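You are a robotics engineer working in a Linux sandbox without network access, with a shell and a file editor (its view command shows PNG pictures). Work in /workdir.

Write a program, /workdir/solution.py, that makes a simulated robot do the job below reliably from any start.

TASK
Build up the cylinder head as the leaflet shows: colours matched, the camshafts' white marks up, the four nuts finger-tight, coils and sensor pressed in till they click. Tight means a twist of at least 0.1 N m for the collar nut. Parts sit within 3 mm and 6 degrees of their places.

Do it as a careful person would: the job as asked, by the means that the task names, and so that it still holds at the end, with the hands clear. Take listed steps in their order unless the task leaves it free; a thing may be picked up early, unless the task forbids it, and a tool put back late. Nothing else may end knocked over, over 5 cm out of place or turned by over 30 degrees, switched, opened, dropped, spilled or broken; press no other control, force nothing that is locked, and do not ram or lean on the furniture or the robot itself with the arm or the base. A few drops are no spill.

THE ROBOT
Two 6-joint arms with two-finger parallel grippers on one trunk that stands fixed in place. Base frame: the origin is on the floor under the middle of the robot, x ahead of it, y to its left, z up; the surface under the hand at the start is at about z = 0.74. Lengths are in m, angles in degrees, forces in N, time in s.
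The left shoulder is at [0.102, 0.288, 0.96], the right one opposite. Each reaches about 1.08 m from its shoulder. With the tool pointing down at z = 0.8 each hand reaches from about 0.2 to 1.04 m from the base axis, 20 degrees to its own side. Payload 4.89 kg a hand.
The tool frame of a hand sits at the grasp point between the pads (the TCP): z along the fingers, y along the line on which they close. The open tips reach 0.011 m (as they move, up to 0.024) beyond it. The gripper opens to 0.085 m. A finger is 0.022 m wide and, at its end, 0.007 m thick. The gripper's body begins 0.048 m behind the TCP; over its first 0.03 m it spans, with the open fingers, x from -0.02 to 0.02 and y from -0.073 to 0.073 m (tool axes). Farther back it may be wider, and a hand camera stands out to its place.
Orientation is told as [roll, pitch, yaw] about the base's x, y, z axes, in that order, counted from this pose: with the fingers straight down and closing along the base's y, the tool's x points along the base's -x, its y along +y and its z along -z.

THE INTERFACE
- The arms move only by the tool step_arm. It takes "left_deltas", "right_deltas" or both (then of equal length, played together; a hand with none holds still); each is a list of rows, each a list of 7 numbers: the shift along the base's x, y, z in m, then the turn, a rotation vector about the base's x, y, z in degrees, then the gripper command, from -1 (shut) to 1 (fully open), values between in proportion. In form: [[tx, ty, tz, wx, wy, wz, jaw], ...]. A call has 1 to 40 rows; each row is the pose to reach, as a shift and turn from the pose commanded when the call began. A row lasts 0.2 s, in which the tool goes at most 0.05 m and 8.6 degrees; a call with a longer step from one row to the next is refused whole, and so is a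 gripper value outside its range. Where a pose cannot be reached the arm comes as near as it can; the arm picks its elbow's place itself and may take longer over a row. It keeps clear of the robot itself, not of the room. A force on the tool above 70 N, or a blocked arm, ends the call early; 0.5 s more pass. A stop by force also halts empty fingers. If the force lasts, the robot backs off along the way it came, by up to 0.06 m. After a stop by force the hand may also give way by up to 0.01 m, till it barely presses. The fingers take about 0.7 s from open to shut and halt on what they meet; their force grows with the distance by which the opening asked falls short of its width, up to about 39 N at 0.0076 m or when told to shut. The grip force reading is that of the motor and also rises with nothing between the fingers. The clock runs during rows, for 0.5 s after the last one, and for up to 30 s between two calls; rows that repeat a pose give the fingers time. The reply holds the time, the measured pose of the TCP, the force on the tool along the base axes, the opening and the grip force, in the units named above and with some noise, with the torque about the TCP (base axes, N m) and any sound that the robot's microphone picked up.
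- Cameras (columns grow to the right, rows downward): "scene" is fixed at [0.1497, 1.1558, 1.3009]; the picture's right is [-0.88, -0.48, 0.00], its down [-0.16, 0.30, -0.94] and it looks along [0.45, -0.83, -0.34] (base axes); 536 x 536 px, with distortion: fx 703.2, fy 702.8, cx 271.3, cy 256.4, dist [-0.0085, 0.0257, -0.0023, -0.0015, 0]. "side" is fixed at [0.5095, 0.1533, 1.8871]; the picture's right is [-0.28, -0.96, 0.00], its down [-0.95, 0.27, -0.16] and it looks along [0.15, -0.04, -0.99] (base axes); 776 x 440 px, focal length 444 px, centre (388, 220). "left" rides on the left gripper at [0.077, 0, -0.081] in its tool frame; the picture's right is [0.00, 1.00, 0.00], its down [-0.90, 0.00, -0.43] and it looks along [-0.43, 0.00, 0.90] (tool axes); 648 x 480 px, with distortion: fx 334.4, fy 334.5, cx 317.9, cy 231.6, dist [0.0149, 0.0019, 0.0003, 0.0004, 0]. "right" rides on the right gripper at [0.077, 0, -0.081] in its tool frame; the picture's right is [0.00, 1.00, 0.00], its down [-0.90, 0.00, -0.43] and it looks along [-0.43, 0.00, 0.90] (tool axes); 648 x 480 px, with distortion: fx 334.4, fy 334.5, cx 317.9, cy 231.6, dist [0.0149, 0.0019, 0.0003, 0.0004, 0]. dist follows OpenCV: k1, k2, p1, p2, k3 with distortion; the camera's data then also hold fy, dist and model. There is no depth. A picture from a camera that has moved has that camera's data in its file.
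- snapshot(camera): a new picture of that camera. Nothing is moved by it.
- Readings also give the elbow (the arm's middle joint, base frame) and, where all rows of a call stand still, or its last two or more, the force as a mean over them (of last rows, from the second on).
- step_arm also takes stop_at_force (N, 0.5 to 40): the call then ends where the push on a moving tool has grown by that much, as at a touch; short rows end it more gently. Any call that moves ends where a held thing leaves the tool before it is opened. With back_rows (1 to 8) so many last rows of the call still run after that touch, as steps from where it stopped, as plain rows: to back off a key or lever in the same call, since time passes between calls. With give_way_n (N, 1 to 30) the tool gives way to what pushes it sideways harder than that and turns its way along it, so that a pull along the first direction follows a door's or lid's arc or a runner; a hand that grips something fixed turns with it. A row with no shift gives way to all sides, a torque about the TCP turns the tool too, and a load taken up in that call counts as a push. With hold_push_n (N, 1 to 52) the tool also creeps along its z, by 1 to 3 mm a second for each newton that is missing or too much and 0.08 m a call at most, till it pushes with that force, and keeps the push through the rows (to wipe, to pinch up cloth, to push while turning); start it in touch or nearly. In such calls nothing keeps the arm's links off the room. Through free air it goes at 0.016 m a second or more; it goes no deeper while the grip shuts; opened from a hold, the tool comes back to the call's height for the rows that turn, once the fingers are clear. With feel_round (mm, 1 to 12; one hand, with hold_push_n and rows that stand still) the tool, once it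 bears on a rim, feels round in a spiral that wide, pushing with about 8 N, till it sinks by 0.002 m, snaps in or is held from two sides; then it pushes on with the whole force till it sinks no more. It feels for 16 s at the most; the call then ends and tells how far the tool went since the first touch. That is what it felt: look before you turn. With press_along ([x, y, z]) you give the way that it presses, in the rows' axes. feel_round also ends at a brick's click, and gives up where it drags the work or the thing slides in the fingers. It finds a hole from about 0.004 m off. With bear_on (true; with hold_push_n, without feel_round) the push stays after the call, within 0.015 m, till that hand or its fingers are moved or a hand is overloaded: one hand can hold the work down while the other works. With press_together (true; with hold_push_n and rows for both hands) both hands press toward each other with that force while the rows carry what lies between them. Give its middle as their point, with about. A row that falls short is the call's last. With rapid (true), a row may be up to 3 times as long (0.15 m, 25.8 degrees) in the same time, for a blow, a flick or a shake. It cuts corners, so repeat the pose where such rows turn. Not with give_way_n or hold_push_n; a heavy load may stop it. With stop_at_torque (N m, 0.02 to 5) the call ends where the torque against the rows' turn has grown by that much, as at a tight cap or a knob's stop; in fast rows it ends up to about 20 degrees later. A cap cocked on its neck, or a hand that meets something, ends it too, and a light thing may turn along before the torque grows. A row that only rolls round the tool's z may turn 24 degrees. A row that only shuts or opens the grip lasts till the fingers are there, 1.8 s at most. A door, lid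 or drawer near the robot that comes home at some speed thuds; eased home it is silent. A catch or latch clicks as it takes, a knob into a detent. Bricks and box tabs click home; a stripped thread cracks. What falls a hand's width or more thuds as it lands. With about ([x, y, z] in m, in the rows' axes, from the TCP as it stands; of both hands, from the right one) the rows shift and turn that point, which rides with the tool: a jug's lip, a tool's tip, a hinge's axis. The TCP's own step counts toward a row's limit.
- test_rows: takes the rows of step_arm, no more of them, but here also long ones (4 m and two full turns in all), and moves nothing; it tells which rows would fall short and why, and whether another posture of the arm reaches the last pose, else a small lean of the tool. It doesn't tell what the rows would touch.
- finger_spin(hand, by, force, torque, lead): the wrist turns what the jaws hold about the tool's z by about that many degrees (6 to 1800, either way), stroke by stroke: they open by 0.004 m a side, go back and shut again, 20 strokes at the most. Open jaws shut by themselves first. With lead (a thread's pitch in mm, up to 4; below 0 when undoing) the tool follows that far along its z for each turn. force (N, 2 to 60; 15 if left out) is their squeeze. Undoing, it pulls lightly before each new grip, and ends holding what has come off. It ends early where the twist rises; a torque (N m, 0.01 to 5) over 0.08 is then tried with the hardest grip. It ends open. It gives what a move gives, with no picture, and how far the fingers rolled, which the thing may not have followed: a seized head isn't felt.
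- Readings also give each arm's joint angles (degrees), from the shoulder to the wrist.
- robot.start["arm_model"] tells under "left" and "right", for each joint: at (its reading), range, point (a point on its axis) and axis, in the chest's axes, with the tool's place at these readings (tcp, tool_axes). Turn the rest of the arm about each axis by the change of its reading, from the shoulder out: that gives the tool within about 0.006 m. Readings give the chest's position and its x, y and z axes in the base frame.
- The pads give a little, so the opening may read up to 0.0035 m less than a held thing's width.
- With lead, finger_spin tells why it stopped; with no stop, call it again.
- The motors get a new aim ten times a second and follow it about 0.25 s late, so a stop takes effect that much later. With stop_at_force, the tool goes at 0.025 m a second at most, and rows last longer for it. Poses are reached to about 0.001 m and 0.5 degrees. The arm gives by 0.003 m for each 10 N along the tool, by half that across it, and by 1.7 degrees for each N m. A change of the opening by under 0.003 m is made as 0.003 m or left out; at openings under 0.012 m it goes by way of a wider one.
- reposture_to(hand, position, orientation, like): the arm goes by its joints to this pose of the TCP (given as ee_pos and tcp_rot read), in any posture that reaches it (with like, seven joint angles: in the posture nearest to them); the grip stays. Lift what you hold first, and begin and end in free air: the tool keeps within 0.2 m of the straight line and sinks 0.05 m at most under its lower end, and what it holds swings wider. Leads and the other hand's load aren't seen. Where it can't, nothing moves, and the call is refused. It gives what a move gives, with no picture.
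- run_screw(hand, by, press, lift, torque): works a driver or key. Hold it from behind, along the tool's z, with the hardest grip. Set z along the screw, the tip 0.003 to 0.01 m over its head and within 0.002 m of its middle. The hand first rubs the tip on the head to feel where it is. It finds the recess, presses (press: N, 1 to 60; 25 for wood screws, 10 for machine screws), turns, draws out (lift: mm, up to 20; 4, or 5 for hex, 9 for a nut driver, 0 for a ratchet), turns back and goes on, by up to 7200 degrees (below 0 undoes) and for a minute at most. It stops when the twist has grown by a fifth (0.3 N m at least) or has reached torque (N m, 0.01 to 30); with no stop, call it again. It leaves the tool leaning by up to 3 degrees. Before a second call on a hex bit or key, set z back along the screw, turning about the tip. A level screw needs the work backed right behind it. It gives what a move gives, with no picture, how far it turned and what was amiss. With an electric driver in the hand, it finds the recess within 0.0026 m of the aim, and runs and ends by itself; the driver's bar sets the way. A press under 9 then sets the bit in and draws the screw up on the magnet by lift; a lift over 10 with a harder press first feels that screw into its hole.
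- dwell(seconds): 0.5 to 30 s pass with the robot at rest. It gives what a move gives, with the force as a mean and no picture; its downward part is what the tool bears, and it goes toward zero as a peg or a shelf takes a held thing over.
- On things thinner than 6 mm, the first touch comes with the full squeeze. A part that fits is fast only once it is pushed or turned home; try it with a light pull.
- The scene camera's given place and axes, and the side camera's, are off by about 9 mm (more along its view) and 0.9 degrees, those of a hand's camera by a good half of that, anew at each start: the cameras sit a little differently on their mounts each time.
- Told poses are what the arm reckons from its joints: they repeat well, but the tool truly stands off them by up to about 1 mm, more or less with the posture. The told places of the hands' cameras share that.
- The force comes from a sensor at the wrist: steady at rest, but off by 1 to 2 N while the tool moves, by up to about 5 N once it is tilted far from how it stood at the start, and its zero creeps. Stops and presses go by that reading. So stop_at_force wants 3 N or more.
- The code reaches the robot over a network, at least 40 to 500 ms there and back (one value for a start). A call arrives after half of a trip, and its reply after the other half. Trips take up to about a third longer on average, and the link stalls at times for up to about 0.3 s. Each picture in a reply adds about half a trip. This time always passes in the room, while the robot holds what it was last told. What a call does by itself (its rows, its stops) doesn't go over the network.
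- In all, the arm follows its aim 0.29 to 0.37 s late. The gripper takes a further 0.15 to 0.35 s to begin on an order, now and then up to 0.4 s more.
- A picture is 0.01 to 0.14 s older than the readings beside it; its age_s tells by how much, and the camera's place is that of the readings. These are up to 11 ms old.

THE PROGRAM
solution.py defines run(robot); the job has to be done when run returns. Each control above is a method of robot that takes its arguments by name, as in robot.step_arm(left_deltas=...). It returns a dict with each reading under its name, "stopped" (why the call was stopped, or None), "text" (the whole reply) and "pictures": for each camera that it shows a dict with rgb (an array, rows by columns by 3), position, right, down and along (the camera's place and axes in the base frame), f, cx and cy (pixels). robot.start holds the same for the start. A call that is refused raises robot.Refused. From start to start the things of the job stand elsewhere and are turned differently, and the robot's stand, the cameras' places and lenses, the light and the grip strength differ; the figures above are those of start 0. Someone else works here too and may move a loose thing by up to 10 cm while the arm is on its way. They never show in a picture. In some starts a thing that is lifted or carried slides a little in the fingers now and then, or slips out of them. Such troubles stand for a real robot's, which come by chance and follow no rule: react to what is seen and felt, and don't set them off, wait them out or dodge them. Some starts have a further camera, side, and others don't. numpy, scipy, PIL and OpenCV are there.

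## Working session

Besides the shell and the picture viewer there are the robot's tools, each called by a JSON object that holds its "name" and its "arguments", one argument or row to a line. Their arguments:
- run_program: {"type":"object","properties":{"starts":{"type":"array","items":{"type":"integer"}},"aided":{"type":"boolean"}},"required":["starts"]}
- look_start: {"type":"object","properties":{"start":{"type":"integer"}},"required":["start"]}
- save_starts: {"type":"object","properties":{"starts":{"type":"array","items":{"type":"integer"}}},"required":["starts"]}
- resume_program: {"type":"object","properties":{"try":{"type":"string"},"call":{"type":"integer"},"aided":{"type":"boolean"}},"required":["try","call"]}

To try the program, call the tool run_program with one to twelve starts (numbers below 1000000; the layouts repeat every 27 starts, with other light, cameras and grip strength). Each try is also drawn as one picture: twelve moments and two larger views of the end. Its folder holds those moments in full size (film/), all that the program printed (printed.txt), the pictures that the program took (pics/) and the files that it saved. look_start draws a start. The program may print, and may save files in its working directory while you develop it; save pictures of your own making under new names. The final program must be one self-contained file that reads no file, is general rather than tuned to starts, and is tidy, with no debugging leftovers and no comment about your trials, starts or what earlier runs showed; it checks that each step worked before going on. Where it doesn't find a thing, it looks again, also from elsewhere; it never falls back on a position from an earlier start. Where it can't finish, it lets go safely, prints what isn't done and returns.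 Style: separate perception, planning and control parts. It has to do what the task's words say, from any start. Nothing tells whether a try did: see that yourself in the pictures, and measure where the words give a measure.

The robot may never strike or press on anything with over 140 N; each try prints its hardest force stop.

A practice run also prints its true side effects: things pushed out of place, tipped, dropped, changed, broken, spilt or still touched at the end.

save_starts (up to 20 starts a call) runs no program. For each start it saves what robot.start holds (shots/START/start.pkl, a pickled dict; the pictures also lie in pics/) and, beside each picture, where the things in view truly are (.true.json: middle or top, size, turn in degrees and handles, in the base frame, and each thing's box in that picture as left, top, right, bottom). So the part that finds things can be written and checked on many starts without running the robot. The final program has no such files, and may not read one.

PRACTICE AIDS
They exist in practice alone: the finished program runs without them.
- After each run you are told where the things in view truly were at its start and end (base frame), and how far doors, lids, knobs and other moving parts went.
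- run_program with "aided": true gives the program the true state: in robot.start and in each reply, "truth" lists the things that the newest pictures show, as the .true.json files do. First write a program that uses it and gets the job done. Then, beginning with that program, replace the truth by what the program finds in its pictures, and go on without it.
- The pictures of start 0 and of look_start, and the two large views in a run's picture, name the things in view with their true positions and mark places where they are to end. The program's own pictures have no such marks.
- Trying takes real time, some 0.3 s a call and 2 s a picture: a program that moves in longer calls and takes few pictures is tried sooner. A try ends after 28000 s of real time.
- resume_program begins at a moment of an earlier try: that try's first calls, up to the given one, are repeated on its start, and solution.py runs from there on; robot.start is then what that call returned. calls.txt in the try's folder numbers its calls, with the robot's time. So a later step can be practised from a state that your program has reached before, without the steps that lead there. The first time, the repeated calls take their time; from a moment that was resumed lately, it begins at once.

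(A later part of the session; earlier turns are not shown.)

{"name": "run_program", "arguments": {
  "starts": [201,202,203,204,205,206,207,208,209,210,211,212]
}}

```text
start 201: the program ran to its end; ended at 1836 s after 555 calls; force stops 0; side effects: none; picture: runs/025_start201/film.png
truly, at the start (base frame, m): red-dot tappet middle [0.911, -0.012, 0.752], turned 169.0 degrees; red-dot tappet middle [0.673, 0.271, 0.752], turned -6.0 degrees; red-dot tappet middle [0.661, 0.154, 0.752], turned -166.0 degrees; red-dot tappet middle [0.621, 0.256, 0.752], turned -29.0 degrees; red-band camshaft middle [0.804, 0.242, 0.771], turned -90.0 degrees; blue-dot tappet middle [0.712, 0.365, 0.752], turned -20.0 degrees; blue-dot tappet middle [0.967, 0.049, 0.752], turned -32.0 degrees; blue-dot tappet middle [0.936, -0.073, 0.752], turned 135.0 degrees; blue-dot tappet middle [0.957, 0.189, 0.752], turned -50.0 degrees; blue-band camshaft middle [0.876, 0.242, 0.771], turned -90.0 degrees; bearing bridge middle [0.629, 0.017, 0.75], turned 11.0 degrees; bearing bridge middle [0.645, -0.44, 0.75], turned 83.0 degrees; collar nut middle [0.632, -0.128, 0.747], turned -66.0 degrees; collar nut middle [0.749, -0.197, 0.747], turned 30.0 degrees; collar nut middle [0.827, -0.236, 0.747], turned -172.0 degrees; collar nut middle [0.622, -0.202, 0.747], turned -113.0 degrees
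truly, at the end (base frame, m): red-dot tappet middle [0.729, 0.037, 0.803], turned -78.0 degrees; red-dot tappet middle [0.729, 0.003, 0.803], turned -68.0 degrees; red-dot tappet middle [0.729, -0.087, 0.803], turned 117.0 degrees; red-dot tappet middle [0.729, -0.053, 0.803], turned -81.0 degrees; red-band camshaft middle [0.729, -0.033, 0.829], turned -90.0 degrees; blue-dot tappet middle [0.801, -0.087, 0.803], turned -165.0 degrees; blue-dot tappet middle [0.801, 0.003, 0.803], turned -62.0 degrees; blue-dot tappet middle [0.801, -0.053, 0.803], turned -173.0 degrees; blue-dot tappet middle [0.801, 0.037, 0.803], turned 45.0 degrees; blue-band camshaft middle [0.801, -0.033, 0.829], turned -90.0 degrees; bearing bridge middle [0.766, 0.065, 0.839], turned 90.0 degrees; bearing bridge middle [0.765, -0.115, 0.839], turned 90.0 degrees; collar nut middle [0.825, 0.065, 0.856], turned -55.0 degrees; collar nut middle [0.705, 0.065, 0.856], turned -17.0 degrees; collar nut middle [0.825, -0.115, 0.856], turned -175.0 degrees; collar nut middle [0.705, -0.115, 0.856], turned -137.0 degrees
The cylinder head is built up.

start 202: the program ran to its end; ended at 1804 s after 560 calls; force stops 0; side effects: none; picture: runs/025_start202/film.png
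truly, at the start (base frame, m): red-dot tappet middle [0.617, 0.249, 0.752], turned 73.0 degrees; red-dot tappet middle [0.52, 0.267, 0.752], turned -56.0 degrees; red-dot tappet middle [0.524, 0.105, 0.752], turned 33.0 degrees; red-dot tappet middle [0.814, -0.072, 0.752], turned -117.0 degrees; red-band camshaft middle [0.746, 0.282, 0.771], turned -108.0 degrees; blue-dot tappet middle [0.618, 0.388, 0.752], turned -170.0 degrees; blue-dot tappet middle [0.586, 0.14, 0.752], turned 50.0 degrees; blue-dot tappet middle [0.549, 0.204, 0.752], turned -53.0 degrees; blue-dot tappet middle [0.589, 0.08, 0.752], turned 159.0 degrees; blue-band camshaft middle [0.865, 0.242, 0.759], turned -104.0 degrees; bearing bridge middle [0.875, -0.028, 0.75], turned 171.0 degrees; bearing bridge middle [0.573, -0.046, 0.75], turned -141.0 degrees; collar nut middle [0.69, -0.362, 0.747], turned -58.0 degrees; collar nut middle [0.652, -0.127, 0.747], turned -100.0 degrees; collar nut middle [0.622, -0.204, 0.747], turned 100.0 degrees; collar nut middle [0.886, -0.265, 0.747], turned 92.0 degrees
truly, at the end (base frame, m): red-dot tappet middle [0.679, 0.053, 0.803], turned 12.0 degrees; red-dot tappet middle [0.679, -0.003, 0.803], turned -121.0 degrees; red-dot tappet middle [0.679, -0.037, 0.803], turned -43.0 degrees; red-dot tappet middle [0.679, 0.087, 0.803], turned -28.0 degrees; red-band camshaft middle [0.679, 0.017, 0.829], turned -90.0 degrees; blue-dot tappet middle [0.751, -0.003, 0.803], turned 112.0 degrees; blue-dot tappet middle [0.751, -0.037, 0.803], turned -25.0 degrees; blue-dot tappet middle [0.751, 0.053, 0.803], turned -57.0 degrees; blue-dot tappet middle [0.751, 0.087, 0.803], turned 92.0 degrees; blue-band camshaft middle [0.751, 0.016, 0.829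], turned -90.0 degrees; bearing bridge middle [0.715, -0.065, 0.839], turned -90.0 degrees; bearing bridge middle [0.715, 0.115, 0.839], turned -90.0 degrees; collar nut middle [0.655, -0.065, 0.856], turned -52.0 degrees; collar nut middle [0.775, 0.115, 0.856], turned -55.0 degrees; collar nut middle [0.655, 0.115, 0.856], turned 117.0 degrees; collar nut middle [0.775, -0.065, 0.856], turned 93.0 degrees
The cylinder head is built up.

start 203: the program ran to its end; ended at 2136 s after 664 calls; force stops 0; side effects: none; picture: runs/025_start203/film.png
truly, at the start (base frame, m): red-dot tappet middle [0.611, 0.288, 0.752], turned -168.0 degrees; red-dot tappet middle [0.699, 0.405, 0.752], turned -15.0 degrees; red-dot tappet middle [0.669, 0.361, 0.752], turned -97.0 degrees; red-dot tappet middle [0.782, -0.151, 0.752], turned 98.0 degrees; red-band camshaft middle [0.834, 0.284, 0.771], turned -86.0 degrees; blue-dot tappet middle [0.72, 0.293, 0.752], turned -49.0 degrees; blue-dot tappet middle [0.676, 0.085, 0.752], turned -18.0 degrees; blue-dot tappet middle [0.666, 0.155, 0.752], turned 79.0 degrees; blue-dot tappet middle [0.719, 0.188, 0.752], turned -43.0 degrees; blue-band camshaft middle [0.987, 0.24, 0.759], turned 80.0 degrees; bearing bridge middle [0.927, -0.102, 0.75], turned 104.0 degrees; bearing bridge middle [0.878, -0.207, 0.75], turned -81.0 degrees; collar nut middle [0.721, -0.239, 0.747], turned -28.0 degrees; collar nut middle [0.682, -0.254, 0.747], turned 20.0 degrees; collar nut middle [0.698, -0.049, 0.747], turned 132.0 degrees; collar nut middle [1.112, -0.323, 0.747], turned 71.0 degrees
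truly, at the end (base frame, m): red-dot tappet middle [0.779, -0.037, 0.803], turned -111.0 degrees; red-dot tappet middle [0.779, -0.003, 0.803], turned 2.0 degrees; red-dot tappet middle [0.779, 0.053, 0.803], turned -176.0 degrees; red-dot tappet middle [0.779, 0.087, 0.803], turned 179.0 degrees; red-band camshaft middle [0.779, 0.017, 0.829], turned -90.0 degrees; blue-dot tappet middle [0.851, -0.003, 0.803], turned -102.0 degrees; blue-dot tappet middle [0.851, 0.087, 0.803], turned -86.0 degrees; blue-dot tappet middle [0.851, 0.053, 0.803], turned 30.0 degrees; blue-dot tappet middle [0.851, -0.037, 0.803], turned -7.0 degrees; blue-band camshaft middle [0.851, 0.017, 0.829], turned -90.0 degrees; bearing bridge middle [0.816, 0.115, 0.839], turned 90.0 degrees; bearing bridge middle [0.815, -0.064, 0.839], turned -90.0 degrees; collar nut middle [0.755, 0.115, 0.856], turned -19.0 degrees; collar nut middle [0.875, -0.065, 0.856], turned -1.0 degrees; collar nut middle [0.875, 0.115, 0.856], turned -88.0 degrees; collar nut middle [0.755, -0.065, 0.856], turned 85.0 degrees
The cylinder head is built up.

start 204: the program ran to its end; ended at 1511 s after 696 calls; force stops 2, the hardest at 93 N; side effects: none; picture: runs/025_start204/film.png
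truly, at the start (base frame, m): red-dot tappet middle [0.645, 0.299, 0.752], turned 101.0 degrees; red-dot tappet middle [0.705, 0.147, 0.752], turned -136.0 degrees; red-dot tappet middle [0.616, 0.15, 0.752], turned -60.0 degrees; red-dot tappet middle [0.695, -0.033, 0.752], turned -172.0 degrees; red-band camshaft middle [0.745, 0.308, 0.759], turned 81.0 degrees; blue-dot tappet middle [0.66, 0.223, 0.752], turned -90.0 degrees; blue-dot tappet middle [0.639, 0.367, 0.752], turned 144.0 degrees; blue-dot tappet middle [1.005, 0.338, 0.752], turned 11.0 degrees; blue-dot tappet middle [0.681, 0.088, 0.752], turned 147.0 degrees; blue-band camshaft middle [0.926, 0.292, 0.771], turned -90.0 degrees; bearing bridge middle [0.951, 0.005, 0.75], turned -16.0 degrees; bearing bridge middle [0.663, -0.178, 0.75], turned 13.0 degrees; collar nut middle [0.72, -0.092, 0.747], turned 45.0 degrees; collar nut middle [0.632, -0.013, 0.747], turned 131.0 degrees; collar nut middle [0.737, -0.333, 0.747], turned 121.0 degrees; collar nut middle [0.862, -0.304, 0.747], turned -9.0 degrees
truly, at the end (base frame, m): red-dot tappet middle [0.779, -0.003, 0.803], turned 33.0 degrees; red-dot tappet middle [0.779, -0.037, 0.803], turned 137.0 degrees; red-dot tappet middle [0.779, 0.053, 0.803], turned -105.0 degrees; red-dot tappet middle [0.779, 0.087, 0.803], turned 115.0 degrees; red-band camshaft middle [0.779, 0.034, 0.829], turned 90.0 degrees; blue-dot tappet middle [0.851, -0.037, 0.803], turned -36.0 degrees; blue-dot tappet middle [0.851, -0.003, 0.803], turned 73.0 degrees; blue-dot tappet middle [0.851, 0.053, 0.803], turned -50.0 degrees; blue-dot tappet middle [0.851, 0.087, 0.803], turned 74.0 degrees; blue-band camshaft middle [0.851, 0.034, 0.829], turned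 90.0 degrees; bearing bridge middle [0.815, -0.066, 0.839], turned 90.0 degrees; bearing bridge middle [0.816, 0.115, 0.839], turned 90.0 degrees; collar nut middle [0.72, -0.092, 0.747], turned 45.0 degrees; collar nut middle [0.632, -0.013, 0.747], turned 131.0 degrees; collar nut middle [0.737, -0.333, 0.747], turned 121.0 degrees; collar nut middle [0.862, -0.304, 0.747], turned -9.0 degrees
Stopped: the blue camshaft could not be fitted: None.
Not done: blue camshaft, nut 1, nut 2, nut 3, nut 4, sensor, coil 1, coil 2

start 205: the program ran to its end; ended at 1785 s after 495 calls; force stops 0; side effects: none; picture: runs/025_start205/film.png
truly, at the start (base frame, m): red-dot tappet middle [0.573, 0.107, 0.752], turned 75.0 degrees; red-dot tappet middle [0.63, 0.179, 0.752], turned -104.0 degrees; red-dot tappet middle [0.54, 0.205, 0.752], turned -50.0 degrees; red-dot tappet middle [0.62, -0.136, 0.752], turned -66.0 degrees; red-band camshaft middle [0.584, 0.454, 0.759], turned -131.0 degrees; blue-dot tappet middle [0.555, 0.299, 0.752], turned 159.0 degrees; blue-dot tappet middle [0.952, 0.12, 0.752], turned -42.0 degrees; blue-dot tappet middle [0.844, 0.106, 0.752], turned -76.0 degrees; blue-dot tappet middle [0.553, -0.075, 0.752], turned 140.0 degrees; blue-band camshaft middle [0.817, 0.304, 0.771], turned -99.0 degrees; bearing bridge middle [0.673, -0.195, 0.75], turned -97.0 degrees; bearing bridge middle [0.818, -0.382, 0.75], turned 101.0 degrees; collar nut middle [0.841, 0.042, 0.747], turned 130.0 degrees; collar nut middle [0.545, -0.23, 0.747], turned 91.0 degrees; collar nut middle [0.895, -0.177, 0.747], turned 20.0 degrees; collar nut middle [0.605, -0.051, 0.747], turned 112.0 degrees
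truly, at the end (base frame, m): red-dot tappet middle [0.679, 0.087, 0.803], turned 129.0 degrees; red-dot tappet middle [0.679, -0.037, 0.803], turned -81.0 degrees; red-dot tappet middle [0.679, -0.003, 0.803], turned -31.0 degrees; red-dot tappet middle [0.679, 0.053, 0.803], turned -15.0 degrees; red-band camshaft middle [0.679, 0.018, 0.829], turned -90.0 degrees; blue-dot tappet middle [0.751, -0.003, 0.803], turned 174.0 degrees; blue-dot tappet middle [0.751, 0.053, 0.803], turned -85.0 degrees; blue-dot tappet middle [0.751, 0.087, 0.803], turned -152.0 degrees; blue-dot tappet middle [0.751, -0.037, 0.803], turned -154.0 degrees; blue-band camshaft middle [0.751, 0.017, 0.829], turned -90.0 degrees; bearing bridge middle [0.715, 0.115, 0.839], turned -90.0 degrees; bearing bridge middle [0.716, -0.065, 0.839], turned 90.0 degrees; collar nut middle [0.775, 0.115, 0.856], turned 125.0 degrees; collar nut middle [0.655, -0.065, 0.856], turned 100.0 degrees; collar nut middle [0.775, -0.065, 0.856], turned -115.0 degrees; collar nut middle [0.655, 0.115, 0.856], turned 101.0 degrees
The cylinder head is built up.

start 206: the program ran to its end; ended at 2418 s after 750 calls; force stops 0; side effects: none; picture: runs/025_start206/film.png
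truly, at the start (base frame, m): red-dot tappet middle [0.432, 0.04, 0.752], turned 175.0 degrees; red-dot tappet middle [0.322, -0.084, 0.752], turned 158.0 degrees; red-dot tappet middle [0.326, -0.233, 0.752], turned 49.0 degrees; red-dot tappet middle [0.33, 0.053, 0.752], turned 80.0 degrees; red-band camshaft middle [0.504, 0.042, 0.771], turned -90.0 degrees; blue-dot tappet middle [0.371, -0.002, 0.752], turned -90.0 degrees; blue-dot tappet middle [0.699, 0.03, 0.752], turned -78.0 degrees; blue-dot tappet middle [0.309, 0.112, 0.752], turned -77.0 degrees; blue-dot tappet middle [0.383, 0.179, 0.752], turned -63.0 degrees; blue-band camshaft middle [0.576, 0.042, 0.771], turned -90.0 degrees; bearing bridge middle [0.434, -0.435, 0.75], turned 74.0 degrees; bearing bridge middle [0.468, -0.64, 0.75], turned -117.0 degrees; collar nut middle [0.352, -0.666, 0.747], turned -88.0 degrees; collar nut middle [0.31, -0.513, 0.747], turned 48.0 degrees; collar nut middle [0.643, -0.301, 0.747], turned -152.0 degrees; collar nut middle [0.472, -0.364, 0.747], turned 166.0 degrees
truly, at the end (base frame, m): red-dot tappet middle [0.429, -0.197, 0.803], turned -164.0 degrees; red-dot tappet middle [0.429, -0.287, 0.803], turned 106.0 degrees; red-dot tappet middle [0.429, -0.163, 0.803], turned -4.0 degrees; red-dot tappet middle [0.429, -0.253, 0.803], turned 49.0 degrees; red-band camshaft middle [0.429, -0.234, 0.829], turned -90.0 degrees; blue-dot tappet middle [0.501, -0.163, 0.803], turned -134.0 degrees; blue-dot tappet middle [0.501, -0.287, 0.803], turned 166.0 degrees; blue-dot tappet middle [0.501, -0.197, 0.803], turned -77.0 degrees; blue-dot tappet middle [0.501, -0.253, 0.803], turned -44.0 degrees; blue-band camshaft middle [0.501, -0.233, 0.829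], turned -90.0 degrees; bearing bridge middle [0.465, -0.315, 0.839], turned -90.0 degrees; bearing bridge middle [0.466, -0.135, 0.839], turned 90.0 degrees; collar nut middle [0.405, -0.135, 0.856], turned -34.0 degrees; collar nut middle [0.405, -0.315, 0.856], turned 71.0 degrees; collar nut middle [0.525, -0.135, 0.856], turned -146.0 degrees; collar nut middle [0.525, -0.315, 0.856], turned -84.0 degrees
The cylinder head is built up.

start 207: the program ran to its end; ended at 1708 s after 522 calls; force stops 0; side effects: none; picture: runs/025_start207/film.png
truly, at the start (base frame, m): red-dot tappet middle [0.629, 0.1, 0.752], turned -86.0 degrees; red-dot tappet middle [0.632, -0.012, 0.752], turned -7.0 degrees; red-dot tappet middle [0.693, 0.141, 0.752], turned -35.0 degrees; red-dot tappet middle [0.643, -0.169, 0.752], turned 3.0 degrees; red-band camshaft middle [0.805, 0.136, 0.771], turned -86.0 degrees; blue-dot tappet middle [0.639, 0.166, 0.752], turned -10.0 degrees; blue-dot tappet middle [0.904, -0.017, 0.752], turned -77.0 degrees; blue-dot tappet middle [0.572, 0.014, 0.752], turned -3.0 degrees; blue-dot tappet middle [0.697, 0.038, 0.752], turned -114.0 degrees; blue-band camshaft middle [0.877, 0.141, 0.771], turned -86.0 degrees; bearing bridge middle [0.783, -0.315, 0.75], turned 84.0 degrees; bearing bridge middle [0.906, -0.178, 0.75], turned 171.0 degrees; collar nut middle [0.597, -0.306, 0.747], turned 58.0 degrees; collar nut middle [0.967, -0.3, 0.747], turned 84.0 degrees; collar nut middle [0.902, -0.295, 0.747], turned -91.0 degrees; collar nut middle [0.659, -0.306, 0.747], turned -53.0 degrees
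truly, at the end (base frame, m): red-dot tappet middle [0.729, -0.097, 0.803], turned -58.0 degrees; red-dot tappet middle [0.729, -0.187, 0.803], turned 47.0 degrees; red-dot tappet middle [0.729, -0.153, 0.803], turned -9.0 degrees; red-dot tappet middle [0.729, -0.063, 0.803], turned 82.0 degrees; red-band camshaft middle [0.729, -0.133, 0.829], turned -90.0 degrees; blue-dot tappet middle [0.801, -0.153, 0.803], turned 15.0 degrees; blue-dot tappet middle [0.801, -0.187, 0.803], turned 150.0 degrees; blue-dot tappet middle [0.801, -0.097, 0.803], turned 33.0 degrees; blue-dot tappet middle [0.801, -0.063, 0.803], turned -76.0 degrees; blue-band camshaft middle [0.801, -0.133, 0.829], turned -90.0 degrees; bearing bridge middle [0.765, -0.214, 0.839], turned 90.0 degrees; bearing bridge middle [0.765, -0.035, 0.839], turned 90.0 degrees; collar nut middle [0.705, -0.215, 0.856], turned -148.0 degrees; collar nut middle [0.825, -0.215, 0.856], turned 95.0 degrees; collar nut middle [0.705, -0.035, 0.856], turned -93.0 degrees; collar nut middle [0.825, -0.035, 0.856], turned 6.0 degrees
The cylinder head is built up.

start 208: the program ran to its end; ended at 1750 s after 503 calls; force stops 0; side effects: none; picture: runs/025_start208/film.png
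truly, at the start (base frame, m): red-dot tappet middle [0.751, 0.247, 0.752], turned 63.0 degrees; red-dot tappet middle [0.722, 0.151, 0.752], turned -73.0 degrees; red-dot tappet middle [0.709, -0.038, 0.752], turned -90.0 degrees; red-dot tappet middle [0.682, -0.111, 0.752], turned -58.0 degrees; red-band camshaft middle [0.867, 0.246, 0.771], turned -88.0 degrees; blue-dot tappet middle [0.698, 0.045, 0.752], turned 65.0 degrees; blue-dot tappet middle [0.687, 0.208, 0.752], turned -178.0 degrees; blue-dot tappet middle [0.745, 0.337, 0.752], turned -53.0 degrees; blue-dot tappet middle [0.671, -0.206, 0.752], turned 174.0 degrees; blue-band camshaft middle [0.939, 0.249, 0.771], turned -88.0 degrees; bearing bridge middle [0.971, -0.005, 0.75], turned -121.0 degrees; bearing bridge middle [0.785, -0.412, 0.75], turned 85.0 degrees; collar nut middle [0.756, -0.178, 0.747], turned -3.0 degrees; collar nut middle [0.687, -0.466, 0.747], turned 41.0 degrees; collar nut middle [0.757, -0.269, 0.747], turned -21.0 degrees; collar nut middle [0.717, -0.26, 0.747], turned 63.0 degrees
truly, at the end (base frame, m): red-dot tappet middle [0.779, -0.053, 0.803], turned 10.0 degrees; red-dot tappet middle [0.779, 0.003, 0.803], turned -124.0 degrees; red-dot tappet middle [0.779, 0.037, 0.803], turned 178.0 degrees; red-dot tappet middle [0.779, -0.087, 0.803], turned -114.0 degrees; red-band camshaft middle [0.779, -0.033, 0.829], turned -90.0 degrees; blue-dot tappet middle [0.851, 0.037, 0.803], turned -13.0 degrees; blue-dot tappet middle [0.851, 0.003, 0.803], turned 133.0 degrees; blue-dot tappet middle [0.851, -0.053, 0.803], turned -122.0 degrees; blue-dot tappet middle [0.851, -0.087, 0.803], turned -103.0 degrees; blue-band camshaft middle [0.851, -0.033, 0.829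], turned -90.0 degrees; bearing bridge middle [0.815, -0.115, 0.839], turned 90.0 degrees; bearing bridge middle [0.816, 0.065, 0.839], turned 90.0 degrees; collar nut middle [0.875, 0.065, 0.856], turned 63.0 degrees; collar nut middle [0.755, -0.115, 0.856], turned 54.0 degrees; collar nut middle [0.755, 0.065, 0.856], turned -20.0 degrees; collar nut middle [0.875, -0.115, 0.856], turned 63.0 degrees
The cylinder head is built up.

start 209: the program ran to its end; ended at 2138 s after 606 calls; force stops 0; side effects: none; picture: runs/025_start209/film.png
truly, at the start (base frame, m): red-dot tappet middle [0.722, 0.322, 0.752], turned -168.0 degrees; red-dot tappet middle [0.649, 0.094, 0.752], turned -90.0 degrees; red-dot tappet middle [0.76, 0.274, 0.752], turned -130.0 degrees; red-dot tappet middle [0.679, 0.027, 0.752], turned -5.0 degrees; red-band camshaft middle [0.907, 0.216, 0.771], turned -72.0 degrees; blue-dot tappet middle [0.793, 0.154, 0.752], turned -25.0 degrees; blue-dot tappet middle [0.717, 0.373, 0.752], turned -106.0 degrees; blue-dot tappet middle [0.947, -0.021, 0.752], turned 51.0 degrees; blue-dot tappet middle [0.717, 0.182, 0.752], turned 87.0 degrees; blue-band camshaft middle [0.976, 0.238, 0.771], turned -72.0 degrees; bearing bridge middle [0.768, -0.171, 0.75], turned -91.0 degrees; bearing bridge middle [0.977, -0.193, 0.75], turned -145.0 degrees; collar nut middle [0.695, 0.137, 0.747], turned 15.0 degrees; collar nut middle [0.658, -0.146, 0.747], turned 104.0 degrees; collar nut middle [0.706, -0.39, 0.747], turned -156.0 degrees; collar nut middle [0.709, -0.079, 0.747], turned -173.0 degrees
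truly, at the end (base frame, m): red-dot tappet middle [0.779, -0.053, 0.803], turned 124.0 degrees; red-dot tappet middle [0.779, -0.087, 0.803], turned -163.0 degrees; red-dot tappet middle [0.779, 0.003, 0.803], turned 176.0 degrees; red-dot tappet middle [0.779, 0.037, 0.803], turned -78.0 degrees; red-band camshaft middle [0.779, -0.033, 0.829], turned -90.0 degrees; blue-dot tappet middle [0.851, 0.037, 0.803], turned -112.0 degrees; blue-dot tappet middle [0.851, 0.003, 0.803], turned 150.0 degrees; blue-dot tappet middle [0.851, -0.053, 0.803], turned -12.0 degrees; blue-dot tappet middle [0.851, -0.087, 0.803], turned 137.0 degrees; blue-band camshaft middle [0.851, -0.033, 0.829], turned -90.0 degrees; bearing bridge middle [0.815, -0.115, 0.839], turned 90.0 degrees; bearing bridge middle [0.815, 0.065, 0.839], turned -90.0 degrees; collar nut middle [0.875, -0.115, 0.856], turned -52.0 degrees; collar nut middle [0.755, 0.065, 0.856], turned 104.0 degrees; collar nut middle [0.755, -0.115, 0.856], turned -152.0 degrees; collar nut middle [0.875, 0.065, 0.856], turned 158.0 degrees
The cylinder head is built up.

start 210: the program ran to its end; ended at 1958 s after 605 calls; force stops 0; side effects: none; picture: runs/025_start210/film.png
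truly, at the start (base frame, m): red-dot tappet middle [0.644, 0.053, 0.752], turned 111.0 degrees; red-dot tappet middle [0.999, 0.161, 0.752], turned -172.0 degrees; red-dot tappet middle [1.001, 0.09, 0.752], turned 64.0 degrees; red-dot tappet middle [0.735, 0.132, 0.752], turned 174.0 degrees; red-band camshaft middle [0.854, 0.192, 0.771], turned -90.0 degrees; blue-dot tappet middle [0.975, -0.037, 0.752], turned -69.0 degrees; blue-dot tappet middle [0.668, 0.169, 0.752], turned -175.0 degrees; blue-dot tappet middle [0.737, 0.219, 0.752], turned 97.0 degrees; blue-dot tappet middle [0.745, 0.294, 0.752], turned -100.0 degrees; blue-band camshaft middle [0.926, 0.192, 0.771], turned -90.0 degrees; bearing bridge middle [0.793, -0.524, 0.75], turned 36.0 degrees; bearing bridge middle [0.868, -0.268, 0.75], turned 141.0 degrees; collar nut middle [0.754, -0.262, 0.747], turned -158.0 degrees; collar nut middle [0.971, -0.371, 0.747], turned 65.0 degrees; collar nut middle [0.629, -0.129, 0.747], turned -59.0 degrees; collar nut middle [1.028, -0.362, 0.747], turned 174.0 degrees
truly, at the end (base frame, m): red-dot tappet middle [0.779, -0.013, 0.803], turned 178.0 degrees; red-dot tappet middle [0.779, -0.103, 0.803], turned 132.0 degrees; red-dot tappet middle [0.779, -0.047, 0.803], turned 80.0 degrees; red-dot tappet middle [0.779, -0.137, 0.803], turned -130.0 degrees; red-band camshaft middle [0.779, -0.082, 0.829], turned -90.0 degrees; blue-dot tappet middle [0.851, -0.103, 0.803], turned -41.0 degrees; blue-dot tappet middle [0.851, -0.013, 0.803], turned -125.0 degrees; blue-dot tappet middle [0.851, -0.137, 0.803], turned -18.0 degrees; blue-dot tappet middle [0.851, -0.047, 0.803], turned 170.0 degrees; blue-band camshaft middle [0.851, -0.083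, 0.829], turned -90.0 degrees; bearing bridge middle [0.815, -0.165, 0.839], turned 90.0 degrees; bearing bridge middle [0.815, 0.015, 0.839], turned 90.0 degrees; collar nut middle [0.755, 0.015, 0.856], turned -138.0 degrees; collar nut middle [0.875, -0.165, 0.856], turned 95.0 degrees; collar nut middle [0.875, 0.015, 0.856], turned -55.0 degrees; collar nut middle [0.755, -0.165, 0.856], turned 180.0 degrees
The cylinder head is built up.

start 211: the program ran to its end; ended at 1617 s after 476 calls; force stops 0; side effects: none; picture: runs/025_start211/film.png
truly, at the start (base frame, m): red-dot tappet middle [0.588, 0.263, 0.752], turned 27.0 degrees; red-dot tappet middle [0.563, 0.035, 0.752], turned -119.0 degrees; red-dot tappet middle [0.541, 0.314, 0.752], turned 17.0 degrees; red-dot tappet middle [0.58, 0.402, 0.752], turned -95.0 degrees; red-band camshaft middle [0.778, 0.303, 0.771], turned -104.0 degrees; blue-dot tappet middle [0.605, 0.209, 0.752], turned -113.0 degrees; blue-dot tappet middle [0.661, 0.215, 0.752], turned -49.0 degrees; blue-dot tappet middle [0.644, 0.294, 0.752], turned -88.0 degrees; blue-dot tappet middle [0.552, 0.093, 0.752], turned -107.0 degrees; blue-band camshaft middle [0.9, 0.242, 0.759], turned 81.0 degrees; bearing bridge middle [0.86, -0.033, 0.75], turned -158.0 degrees; bearing bridge middle [0.906, -0.35, 0.75], turned -179.0 degrees; collar nut middle [0.676, -0.368, 0.747], turned -135.0 degrees; collar nut middle [0.567, -0.385, 0.747], turned 25.0 degrees; collar nut middle [0.879, -0.186, 0.747], turned -73.0 degrees; collar nut middle [0.763, -0.39, 0.747], turned 128.0 degrees
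truly, at the end (base frame, m): red-dot tappet middle [0.679, -0.037, 0.803], turned 80.0 degrees; red-dot tappet middle [0.679, 0.087, 0.803], turned -59.0 degrees; red-dot tappet middle [0.679, 0.053, 0.803], turned 22.0 degrees; red-dot tappet middle [0.679, -0.003, 0.803], turned -166.0 degrees; red-band camshaft middle [0.679, 0.017, 0.829], turned -90.0 degrees; blue-dot tappet middle [0.751, 0.053, 0.803], turned -89.0 degrees; blue-dot tappet middle [0.751, -0.037, 0.803], turned 3.0 degrees; blue-dot tappet middle [0.751, -0.003, 0.803], turned -147.0 degrees; blue-dot tappet middle [0.751, 0.087, 0.803], turned -57.0 degrees; blue-band camshaft middle [0.751, 0.017, 0.829], turned -90.0 degrees; bearing bridge middle [0.715, 0.115, 0.839], turned -90.0 degrees; bearing bridge middle [0.716, -0.065, 0.839], turned -90.0 degrees; collar nut middle [0.655, 0.115, 0.856], turned -138.0 degrees; collar nut middle [0.775, -0.065, 0.856], turned 35.0 degrees; collar nut middle [0.775, 0.115, 0.856], turned -52.0 degrees; collar nut middle [0.655, -0.065, 0.856], turned 162.0 degrees
The cylinder head is built up.

start 212: the program ran to its end; ended at 1695 s after 501 calls; force stops 0; side effects: none; picture: runs/025_start212/film.png
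truly, at the start (base frame, m): red-dot tappet middle [0.666, 0.254, 0.752], turned -42.0 degrees; red-dot tappet middle [0.732, 0.269, 0.752], turned -85.0 degrees; red-dot tappet middle [0.927, 0.094, 0.752], turned 24.0 degrees; red-dot tappet middle [0.665, 0.162, 0.752], turned 2.0 degrees; red-band camshaft middle [0.855, 0.301, 0.771], turned -96.0 degrees; blue-dot tappet middle [0.629, 0.395, 0.752], turned -7.0 degrees; blue-dot tappet middle [0.629, -0.015, 0.752], turned -124.0 degrees; blue-dot tappet middle [0.754, 0.408, 0.752], turned 40.0 degrees; blue-dot tappet middle [0.835, -0.158, 0.752], turned -75.0 degrees; blue-band camshaft middle [0.927, 0.293, 0.771], turned -96.0 degrees; bearing bridge middle [0.729, -0.407, 0.75], turned -56.0 degrees; bearing bridge middle [0.947, -0.099, 0.75], turned 147.0 degrees; collar nut middle [0.737, -0.185, 0.747], turned 14.0 degrees; collar nut middle [0.87, -0.234, 0.747], turned 118.0 degrees; collar nut middle [0.702, 0.076, 0.747], turned 32.0 degrees; collar nut middle [0.706, -0.294, 0.747], turned -166.0 degrees
truly, at the end (base frame, m): red-dot tappet middle [0.779, -0.003, 0.803], turned -102.0 degrees; red-dot tappet middle [0.779, 0.053, 0.803], turned -150.0 degrees; red-dot tappet middle [0.779, 0.087, 0.803], turned 112.0 degrees; red-dot tappet middle [0.779, -0.037, 0.803], turned -71.0 degrees; red-band camshaft middle [0.779, 0.017, 0.829], turned -90.0 degrees; blue-dot tappet middle [0.851, -0.003, 0.803], turned -84.0 degrees; blue-dot tappet middle [0.851, -0.037, 0.803], turned -60.0 degrees; blue-dot tappet middle [0.851, 0.053, 0.803], turned -36.0 degrees; blue-dot tappet middle [0.851, 0.087, 0.803], turned 51.0 degrees; blue-band camshaft middle [0.851, 0.017, 0.829],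 turned -90.0 degrees; bearing bridge middle [0.815, 0.115, 0.839], turned -90.0 degrees; bearing bridge middle [0.815, -0.065, 0.839], turned 90.0 degrees; collar nut middle [0.755, 0.115, 0.856], turned -3.0 degrees; collar nut middle [0.875, -0.065, 0.856], turned 124.0 degrees; collar nut middle [0.875, 0.115, 0.856], turned 6.0 degrees; collar nut middle [0.755, -0.065, 0.856], turned 71.0 degrees
The cylinder head is built up.
```

```bash
cd /workdir; python3 dev/sum.py 025 | cut -c1-260; grep -n -E "camshaft|roll|TRUE UP|STATE|force|TROUBLE" runs/025_start204/log.txt | grep -v "track" | sed -n 9,90p | cut -c1-200
```

```text
===== 025_start201 layout 12

 #blue tappet 1: <64> FOUND blue tappet [993 -48 751] [0.06 -0. 1.] 0.77 stage 0
 #nut 1: <331> FOUND nut [632 -128 746] [-0.01 0.02 1.] 0.84 stage 0
 #coil 2: <555> real time 1628 cpu 119
===== 025_start202 layout 13

 #blue tappet 3: <83> SLIP <95> FOUND blue tappet [549 205 751] [-0.01 -0. 1.] 0.83 stage 0 <105> SLIP <117> FOUND blue tappet [562 180 751] [0. -0. 1.] 0.82 stage 0
 #bridge 2: <299> SLIP <315> FOUND bridge [845 -53 749] [0. 0. 1.] 0.9 stage 0
 #sensor: <432> SLIP <446> FOUND sensor [586 3.59 761] [0. -0. 1.] 0.65 stage 0
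 #coil 2: <518> SLID [-0.33 -0.07 -1.62 -0.01 3.59 -0.19] <560> real time 1593 cpu 100
===== 025_start203 layout 14

 #red tappet 4: <175> SLIP <189> FOUND red tappet [694 46 751] [-0. -0. 1.] 0.91 stage 0
 #blue camshaft: <260> TRUE UP 6.5611975527522395 stroke 6.6 opening 0.057 leans [3. 3.56]
 #red camshaft: <286> SLIP <298> FOUND red camshaft [705 239 758] [0.97 -0.22 0.08] 0.52 stage 0 <311> SLIP <324> FOUND red camshaft [692 118 758] [0.98 0.17 0.08] 0.54 stage 0
 #coil 1: <543> SLIP <559> FOUND coil [691 10 753] [-1. -0. 0.06] 0.76 stage 0
 #coil 2: <664> real time 1910 cpu 203
===== 025_start204 layout 15
 <83> found {'coil': 1} head [814 24 805] [array([-0.04, 0.23, -0.18]), array([0.04, -0.23, 0.18])]
 #blue camshaft: <244>  w 22 40 stops so far: 1, the hardest at 74 N | stopped in row 37 (left hand): the force on the tool passed its limit at 74 N (the <244> TROUBLE the left arm did not get to its pose (stopped in row 37 (left hand): the force on the tool p
===== 025_start205 layout 16

 #sensor: <391> SLID [-1.12 -0.02 0.56 -0.01 -3.7 0.01]
 #coil 2: <495> real time 1588 cpu 95
===== 025_start206 layout 17

 #blue tappet 1: <52> SLIP <66> FOUND blue tappet [386 -14 752] [0. -0. 1.] 0.76 stage 0
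 #red tappet 2: <166> SLIP <179> FOUND red tappet [346 -115 752] [-0.01 -0.01 1.] 0.87 stage 0
 #bridge 1: <289> SLIP <301> FOUND bridge [467 -399 750] [-0.03 -0. -1.] 0.8 stage 0
 #bridge 2: <349> FOUND bridge [384 -14 749] [1. -0. -0.03] 0.9 stage 0 <377> FOUND bridge [346 -34 749] [0.02 -0. 1.] 0.84 stage 0
 #nut 1: <412> FOUND nut [469 -355 746] [-0.03 0.01 1.] 0.78 stage 0
 #coil 1: <568> SLIP <581> FOUND coil [487 -68 753] [1. 0. 0.06] 0.69 stage 0 <610> SLID [-0.91 -0.11 3.28 -0.24 -10 0.02] <620> FELT ROUND [0.25 -1.47 18] [-0.4 0.2 2.] True <628>  w 0.0 36 the right tool went since the first touch: [-0.0025, -0.0007, -0.0023
 #coil 2: <687> SLIP <699> FOUND coil [589 -433 753] [-1. -0. 0.06] 0.72 stage 0 <750> real time 2280 cpu 327
===== 025_start207 layout 18

 #blue tappet 4: <102> SLID [0.09 0.14 3.49 -0.34 2.02 0.01]
 #nut 1: <293> SLIP <305> FOUND nut [838 -304 747] [0.04 -0.01 1.] 0.9 stage 0
 #coil 2: <522> real time 1581 cpu 107
===== 025_start208 layout 19

 #coil 2: <503> real time 1558 cpu 105
===== 025_start209 layout 20

 #blue camshaft: <242> TRUE UP 7.653405460960515 stroke 7.7 opening 0.057 leans [3. 4.65]
 #nut 4: <453> FOUND nut [705 -389 747] [-0. 0.02 1.] 0.81 stage 2
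 #sensor: <486> SLID [0.14 -0.07 -0.84 0.02 -3.8 -0.25]
 #coil 1: <535> SLID [-0.94 0.05 1.02 -0.16 -5.2 -0.02]
 #coil 2: <583> SLID [-0.07 0.07 1.21 0.01 -3.6 -0.02] <606> real time 2089 cpu 330
===== 025_start210 layout 21

 #nut 2: <375> FOUND nut [787 -304 746] [-0.03 -0.01 1.] 0.89 stage 0
 #coil 2: <605> real time 1764 cpu 148
===== 025_start211 layout 22

 #coil 2: <476> real time 1471 cpu 80
===== 025_start212 layout 23

 #red camshaft: <236> FOUND red camshaft [855 303 771] [1. 0. 0.] 0.63 stage 0
 #coil 1: <424> SLID [-0.08 -0.17 1.1 0.09 0.4 -0.07] <426> SLID [-0.12 -0.06 -0.19 -0.1 -0.89 -0.02]
 #coil 2: <501> real time 1540 cpu 123
141:[117  309.8] #### STATE before blue tappet 3 call 117 real 303
155:[125  332.7]     .  l 7 {'stop_at_force': 5} [1001.1  338.3  781.9] [  0.  -12.   -0.7] F [-0.1 -0.1  0.1] T [0.   0.01 0.02] w 44.4 0.2 
157:[127  336.1]     .  l 5 {'stop_at_force': 30} [1001.1  338.4  793.5] [  0.  -12.   -1.1] F [-0.4  0.  -1.5] T [ 0.   -0.07  0.  ] w 27.6 40.7 
166:[134  351.2]     .  l 11 {'stop_at_force': 8.0} [849.2  56.1 832.6] [  0.1 -12.5 -59.7] F [-0.2 -0.1  0.3] T [ 0.   -0.04  0.02] w 27.6 40.9 stopped in row 11 (left hand): the force on the tool ch
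172:[137  354.2] #### STATE before blue tappet 4 call 137 real 341
185:[144  367.9]     .  l 7 {'stop_at_force': 5} [639.3 367.3 780.1] [ 0.5 -0.4 10.5] F [-0.2 -0.2  0.2] T [ 0.04 -0.01  0.01] w 43.9 0.1 
187:[146  371.9]     .  l 5 {'stop_at_force': 30} [639.1 366.9 791.8] [ 0.3 -0.3 10.5] F [ 0.1 -0.1 -0.9] T [ 0.    0.02 -0.01] w 27.6 40.8 
195:[152  388.1]     .  l 11 {'stop_at_force': 8.0} [851.4  -3.4 831.7] [  0.   -0.7 -60. ] F [-1.6  0.1  7.1] T [0.14 0.01 0.03] w 27.6 40.7 
201:[155  391.9] #### STATE before red tappet 1 call 155 real 375
214:[162  404.9]     .  l 7 {'stop_at_force': 5} [694.5 -33.5 780.7] [  0.6  -0.5 -17.2] F [ 0.  -0.1  0.4] T [0.01 0.03 0.01] w 41.5 0.1 
216:[164  408.2]     .  l 5 {'stop_at_force': 30} [694.  -33.6 792.3] [  0.6  -0.5 -17.2] F [ 0.1 -0.2 -0.8] T [0.01 0.04 0.  ] w 24.8 41.0 
225:[171  421.6]     .  l 11 {'stop_at_force': 8.0} [779.2  86.4 831.6] [  0.2  -0.7 -90.2] F [-0.4  0.   0.8] T [0.02 0.   0.01] w 24.8 40.8 stopped in row 11 (left hand): the force on the tool chang
231:[174  424.5] #### STATE before red tappet 2 call 174 real 405
244:[181  437.0]     .  l 7 {'stop_at_force': 5} [703.9 147.  781.3] [ 0.2 -0.2 -3.5] F [-0.1  0.1  0.4] T [0.   0.01 0.03] w 41.3 0.0 
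246:[183  440.4]     .  l 5 {'stop_at_force': 30} [704.1 146.9 793.1] [ 0.2 -0.2 -3.5] F [ 0.1 -0.2 -0.9] T [ 0.02  0.02 -0.02] w 24.8 40.7 
255:[190  454.5]     .  l 11 {'stop_at_force': 8.0} [779.2 -36.7 832.2] [ -0.1  -0.6 -89.8] F [-0.6 -0.4  0.8] T [ 0.07 -0.03  0.01] w 24.8 40.9 stopped in row 11 (left hand): the force on the tool ch
261:[193  457.5] #### STATE before red tappet 3 call 193 real 435
274:[200  469.5]     .  l 7 {'stop_at_force': 5} [616.3 149.7 780.4] [  0.1  -0.4 -13.9] F [ 0.  -0.3  0.3] T [0.05 0.02 0.  ] w 40.8 0.0 
276:[202  472.9]     .  l 5 {'stop_at_force': 30} [615.9 150.1 792.6] [  0.1  -0.4 -13.9] F [ 0.2 -0.3 -0.9] T [ 0.05  0.03 -0.01] w 24.8 40.9 
282:[206  483.4]     .  l 11 {'stop_at_force': 8.0} [779.3  52.6 831.4] [ -0.1  -0.7 -59.9] F [-0.1 -0.4  0.1] T [ 0.05 -0.02  0.  ] w 24.8 40.5 stopped in row 11 (left hand): the force on the tool ch
288:[209  487.0] #### STATE before red tappet 4 call 209 real 462
301:[216  498.9]     .  l 7 {'stop_at_force': 5} [644.8 298.5 780.9] [ 0.2 -0.2  7.8] F [-0.4 -0.6 -0.1] T [ 0.08 -0.05  0.01] w 41.3 0.0 
303:[218  502.0]     .  l 5 {'stop_at_force': 30} [644.9 298.4 792.4] [ 0.2 -0.2  7.8] F [-0.2 -0.3 -0.8] T [ 0.05 -0.02 -0.01] w 24.8 40.7 
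309:[222  514.9]     .  l 11 {'stop_at_force': 8.0} [778.9  -3.  832. ] [  0.1  -0.8 -60. ] F [-0.1 -0.2  1. ] T [0.02 0.   0.02] w 24.8 40.4 stopped in row 11 (left hand): the force on the tool chang
330:[232  537.4] #### STATE before blue camshaft call 232 real 501
337:[237  552.6] inspected blue camshaft [926.08 305.53 771.61] [1.   0.01 0.  ]
338:[237  552.6] == blue camshaft left cost 3.4 final True lean 6 5 to [1. 0. 0.]
345:[241  562.7]     .  l 8 {'stop_at_force': 5} [924.5 299.1 791.5] [-5.3  0.2 90. ] F [-0.5 -0.3  0.3] T [ 0.05 -0.04  0.02] w 34.3 0.0 
347:[243  566.0]     .  l 5 {'stop_at_force': 30} [924.4 299.3 803.4] [-5.3  0.1 90. ] F [-0.5  0.1 -5.1] T [ 0.05 -0.04  0.  ] w 18.7 41.0 
348:[244  574.5]     .  l 40  [860.8  43.2 902.5] [ -7.3  -5.1 -42.2] F [-1.3 -7.2 -1.7] T [-0.35  0.37  0.66] w 22.1 40.1 stops so far: 1, the hardest at 74 N | stopped in row 37 (left hand): the for
349:[244  574.5] TROUBLE the left arm did not get to its pose (stopped in row 37 (left hand): the force on the tool passed its limit at 74 N (the readings are from after the stop); the commanded pose 
351:[246  577.0]     .  l 28  [854.2  42.6 908.1] [ -8.6  -7.7 -50.2] F [-1.7 -1.9 -4.6] T [ 0.19 -0.17  0.06] w 18.4 40.5 stops so far: 2, the hardest at 93 N | stopped in row 4 (left hand): the forc
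352:[246  577.0] TROUBLE the left arm did not get to its pose (stopped in row 4 (left hand): the force on the tool passed its limit at 93 N (the readings are from after the stop); the commanded pose i
362:[253  591.0]     .  l 12 {'stop_at_force': 3.5} [856.1 293.6 804.6] [ -4.9  11.9 -90.6] F [ 0.1 -0.6  0.2] T [-0.09  0.1  -0.02] w 18.4 40.7 stops so far: 2, the hardest at 93 N | stopped in row 3
372:[261  615.1] inspected blue camshaft [854.47 283.64 786.57] [ 0.97  0.26 -0.04]
374:[261  615.1] == blue camshaft left cost 4.5 final True lean 15 0 to [1. 0. 0.]
381:[265  633.8]     .  l 8 {'stop_at_force': 5} [859.1 294.3 802.4] [15.7 -6.2 89.8] F [ 0.1 -0.6  0.9] T [ 0.09 -0.01 -0.02] w 34.0 0.0 stops so far: 2, the hardest at 93 N
383:[267  637.2]     .  l 5 {'stop_at_force': 30} [859.2 294.2 815.1] [16.  -6.3 89.7] F [-0.2 -0.3 -3.9] T [ 0.01 -0.06 -0.03] w 18.7 40.7 stops so far: 2, the hardest at 93 N
389:[271  649.0]     .  l 9 {'stop_at_force': 8.0} [851.   30.6 845.9] [ 0.   0.3 90. ] F [ 0.3 -0.6 -1.5] T [0.23 0.03 0.  ] w 18.7 41.0 stops so far: 2, the hardest at 93 N | stopped in row 9 (left 
394:[274  652.0]       sits blue camshaft 1 0.68 151 65 [16] [ 0.28 -0.57  0.6  -0.2   0.    0.06]
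395:[274  652.0] roll 2.0487990763327706
396:[274  652.0] #### STATE before red camshaft call 274 real 635
404:[280  667.5] inspected red camshaft [743.13 294.77 758.22] [ 0.95  0.3  -0.08]
405:[280  667.5] == red camshaft left cost 2.1 final True lean 5 16 to [1. 0. 0.]
412:[284  680.3]     .  l 8 {'stop_at_force': 5} [744.2 299.  778.5] [ -2.3   4.6 -99. ] F [ 0.6 -0.3  0. ] T [0.06 0.1  0.01] w 34.3 0.1 stops so far: 2, the hardest at 93 N
414:[286  683.7]     .  l 5 {'stop_at_force': 30} [744.2 298.6 789.6] [ -2.4   4.4 -99. ] F [ 0.5  0.  -4.9] T [-0.07  0.08  0.  ] w 18.7 41.0 stops so far: 2, the hardest at 93 N
420:[290  696.3]     .  l 9 {'stop_at_force': 8.0} [773.5  24.5 848.6] [ 15.9   0.7 -89.8] F [-0.3  0.1 -2.5] T [-0.17  0.03 -0.09] w 18.7 41.0 stops so far: 2, the hardest at 93 N | stopped in row 9 
425:[293  699.5]       sits red camshaft 1 0.6 139 48 [8] [-0.12 -0.06  0.19  0.04  0.   -0.11]
426:[293  699.5] roll 1.5026212260917158
427:[293  699.5] #### STATE before bridge 1 call 293 real 680
440:[300  722.4]     .  l 7 {'stop_at_force': 5} [ 662.2 -178.2  767.9] [ -0.2  -0.3 -76.7] F [ 0.1 -0.2  0.2] T [0.02 0.02 0.01] w 35.5 0.0 stops so far: 2, the hardest at 93 N
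442:[302  725.7]     .  l 5 {'stop_at_force': 30} [ 662.5 -178.4  780.1] [ -0.2  -0.3 -76.7] F [ 0.4 -0.6 -2.3] T [ 0.1   0.07 -0.01] w 19.9 40.3 stops so far: 2, the hardest at 93 N
450:[308  745.0]     .  l 19 {'stop_at_force': 6.0} [815.4 114.6 856.9] [-0.1 -0.1  0.1] F [-0.3  0.3 -0.5] T [-0.03 -0.04  0.01] w 19.9 40.8 stops so far: 2, the hardest at 93 N | stopped in row 19 (
456:[311  747.9] #### STATE before bridge 2 call 311 real 744
469:[318  785.6]     .  r 7 {'stop_at_force': 5} [959.4  34.6 778.6] [ -1.2 -35.6  75.3] F [-0.4  1.2 -1.2] T [-0.07  0.02 -0.02] w 28.8 0.0 stops so far: 2, the hardest at 93 N
471:[320  788.9]     .  r 5 {'stop_at_force': 30} [959.2  34.1 790.6] [ -1.2 -35.7  75.3] F [-0.9  0.8 -3.4] T [ 0.08 -0.07 -0.1 ] w 19.9 41.0 stops so far: 2, the hardest at 93 N
476:[324  801.1]     .  r 12 {'stop_at_force': 3.5} [704.6 265.5 778. ] [ -0.4 -35.4  90.2] F [-1.7  0.9 -1.1] T [ 0.12 -0.1  -0.08] w 19.9 41.2 stops so far: 2, the hardest at 93 N | stopped in row 8
492:[334  826.7]     .  l 7 {'stop_at_force': 5} [704.6 234.9 776.9] [  0.4   0.4 -90.1] F [0.1 0.1 0. ] T [-0.01  0.03  0.02] w 36.0 0.1 stops so far: 2, the hardest at 93 N
494:[336  830.0]     .  l 5 {'stop_at_force': 30} [704.8 235.1 789.4] [  0.2   0.  -90.1] F [ 0.   0.  -2.1] T [ 0.    0.01 -0.01] w 19.9 40.7 stops so far: 2, the hardest at 93 N
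501:[341  848.1]     .  l 19 {'stop_at_force': 6.0} [816.3 -66.1 866.8] [ 0.1  1.2 -0.1] F [-0.7  0.5 -0.9] T [ 0.   -0.03  0.03] w 19.9 41.1 stops so far: 2, the hardest at 93 N | stopped in row 19 (
512:[349  861.6] roll 6.295590121695994
513:[349  861.6] roll 0.3532407191824602
516:[349  861.6] #### STATE before blue camshaft call 349 real 848
523:[355  877.9] roll 6.8843782350900575
524:[355  877.9] TRUE UP 6.8843782350900575 stroke 6.9 opening 0.057 leans [3.   3.88]
528:[359  886.6]     .  r 6 {'stop_at_force': 5} [851.6 -89.6 843.6] [ 3.   0.  90.1] F [-0.2  0.3 -0.6] T [-0.02 -0.01  0.03] w 57.1 0.0 stops so far: 2, the hardest at 93 N
530:[361  889.5]     .  r 3 {'stop_at_force': 20} [850.2 -89.  844.2] [-3.8  0.1 90.1] F [ 0.5  0.2 -0.9] T [-0.04  0.1  -0.01] w 0.0 32.7 stops so far: 2, the hardest at 93 N
538:[368  900.3] roll 8.209890663176358
539:[368  900.3] TRUE UP 8.209890663176358 stroke 8.2 opening 0.057 leans [3.   5.21]
543:[372  911.4]     .  r 6 {'stop_at_force': 5} [851.8 -88.7 843.8] [ 2.9  0.1 90.1] F [-0.3  0.9 -0.6] T [-0.12 -0.02  0.03] w 57.1 0.0 stops so far: 2, the hardest at 93 N
545:[374  914.8]     .  r 4 {'stop_at_force': 20} [850.  -89.3 844. ] [-5.1  0.  90.1] F [ 0.2  0.3 -1.2] T [-0.04  0.07  0.  ] w 0.0 32.8 stops so far: 2, the hardest at 93 N
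553:[381  925.8] roll 6.841128553956373
554:[381  925.8] TRUE UP 6.841128553956373 stroke 6.8 opening 0.057 leans [3.   3.84]
561:[388  939.4]     .  r 6 {'stop_at_force': 5} [851.8 -88.7 843.8] [ 3.1 -0.1 90.2] F [ 0.2  0.5 -1.1] T [-0.04  0.08 -0.01] w 57.1 0.0 stops so far: 2, the hardest at 93 N
563:[390  943.1]     .  r 3 {'stop_at_force': 20} [849.8 -88.6 844. ] [-3.9  0.1 90.2] F [ 0.7  0.5 -0.7] T [-0.09  0.1  -0.01] w 0.0 29.0 stops so far: 2, the hardest at 93 N
571:[397  954.3] roll 8.19121818799396
572:[397  954.3] TRUE UP 8.19121818799396 stroke 8.2 opening 0.057 leans [3.   5.19]
577:[402  966.4]     .  r 6 {'stop_at_force': 5} [852.2 -88.9 844.1] [ 3.   0.  89.8] F [-0.6  0.1 -0.9] T [ 0.02 -0.04  0.03] w 57.1 0.0 stops so far: 2, the hardest at 93 N
579:[404  969.9]     .  r 4 {'stop_at_force': 20} [849.9 -88.2 844. ] [-5.2  0.2 89.8] F [ 0.2  0.6 -0.5] T [-0.09  0.06 -0.01] w 0.0 31.6 stops so far: 2, the hardest at 93 N
587:[411  981.1] roll 8.93736547291174
588:[411  981.1] TRUE UP 8.93736547291174 stroke 8.9 opening 0.057 leans [3.   5.94]
595:[418  995.0]     .  r 6 {'stop_at_force': 5} [852.  -88.5 843.7] [ 3.1  0.1 90.1] F [-0.3  0.2 -0.7] T [-0.01  0.   -0.01] w 57.1 0.0 stops so far: 2, the hardest at 93 N
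```

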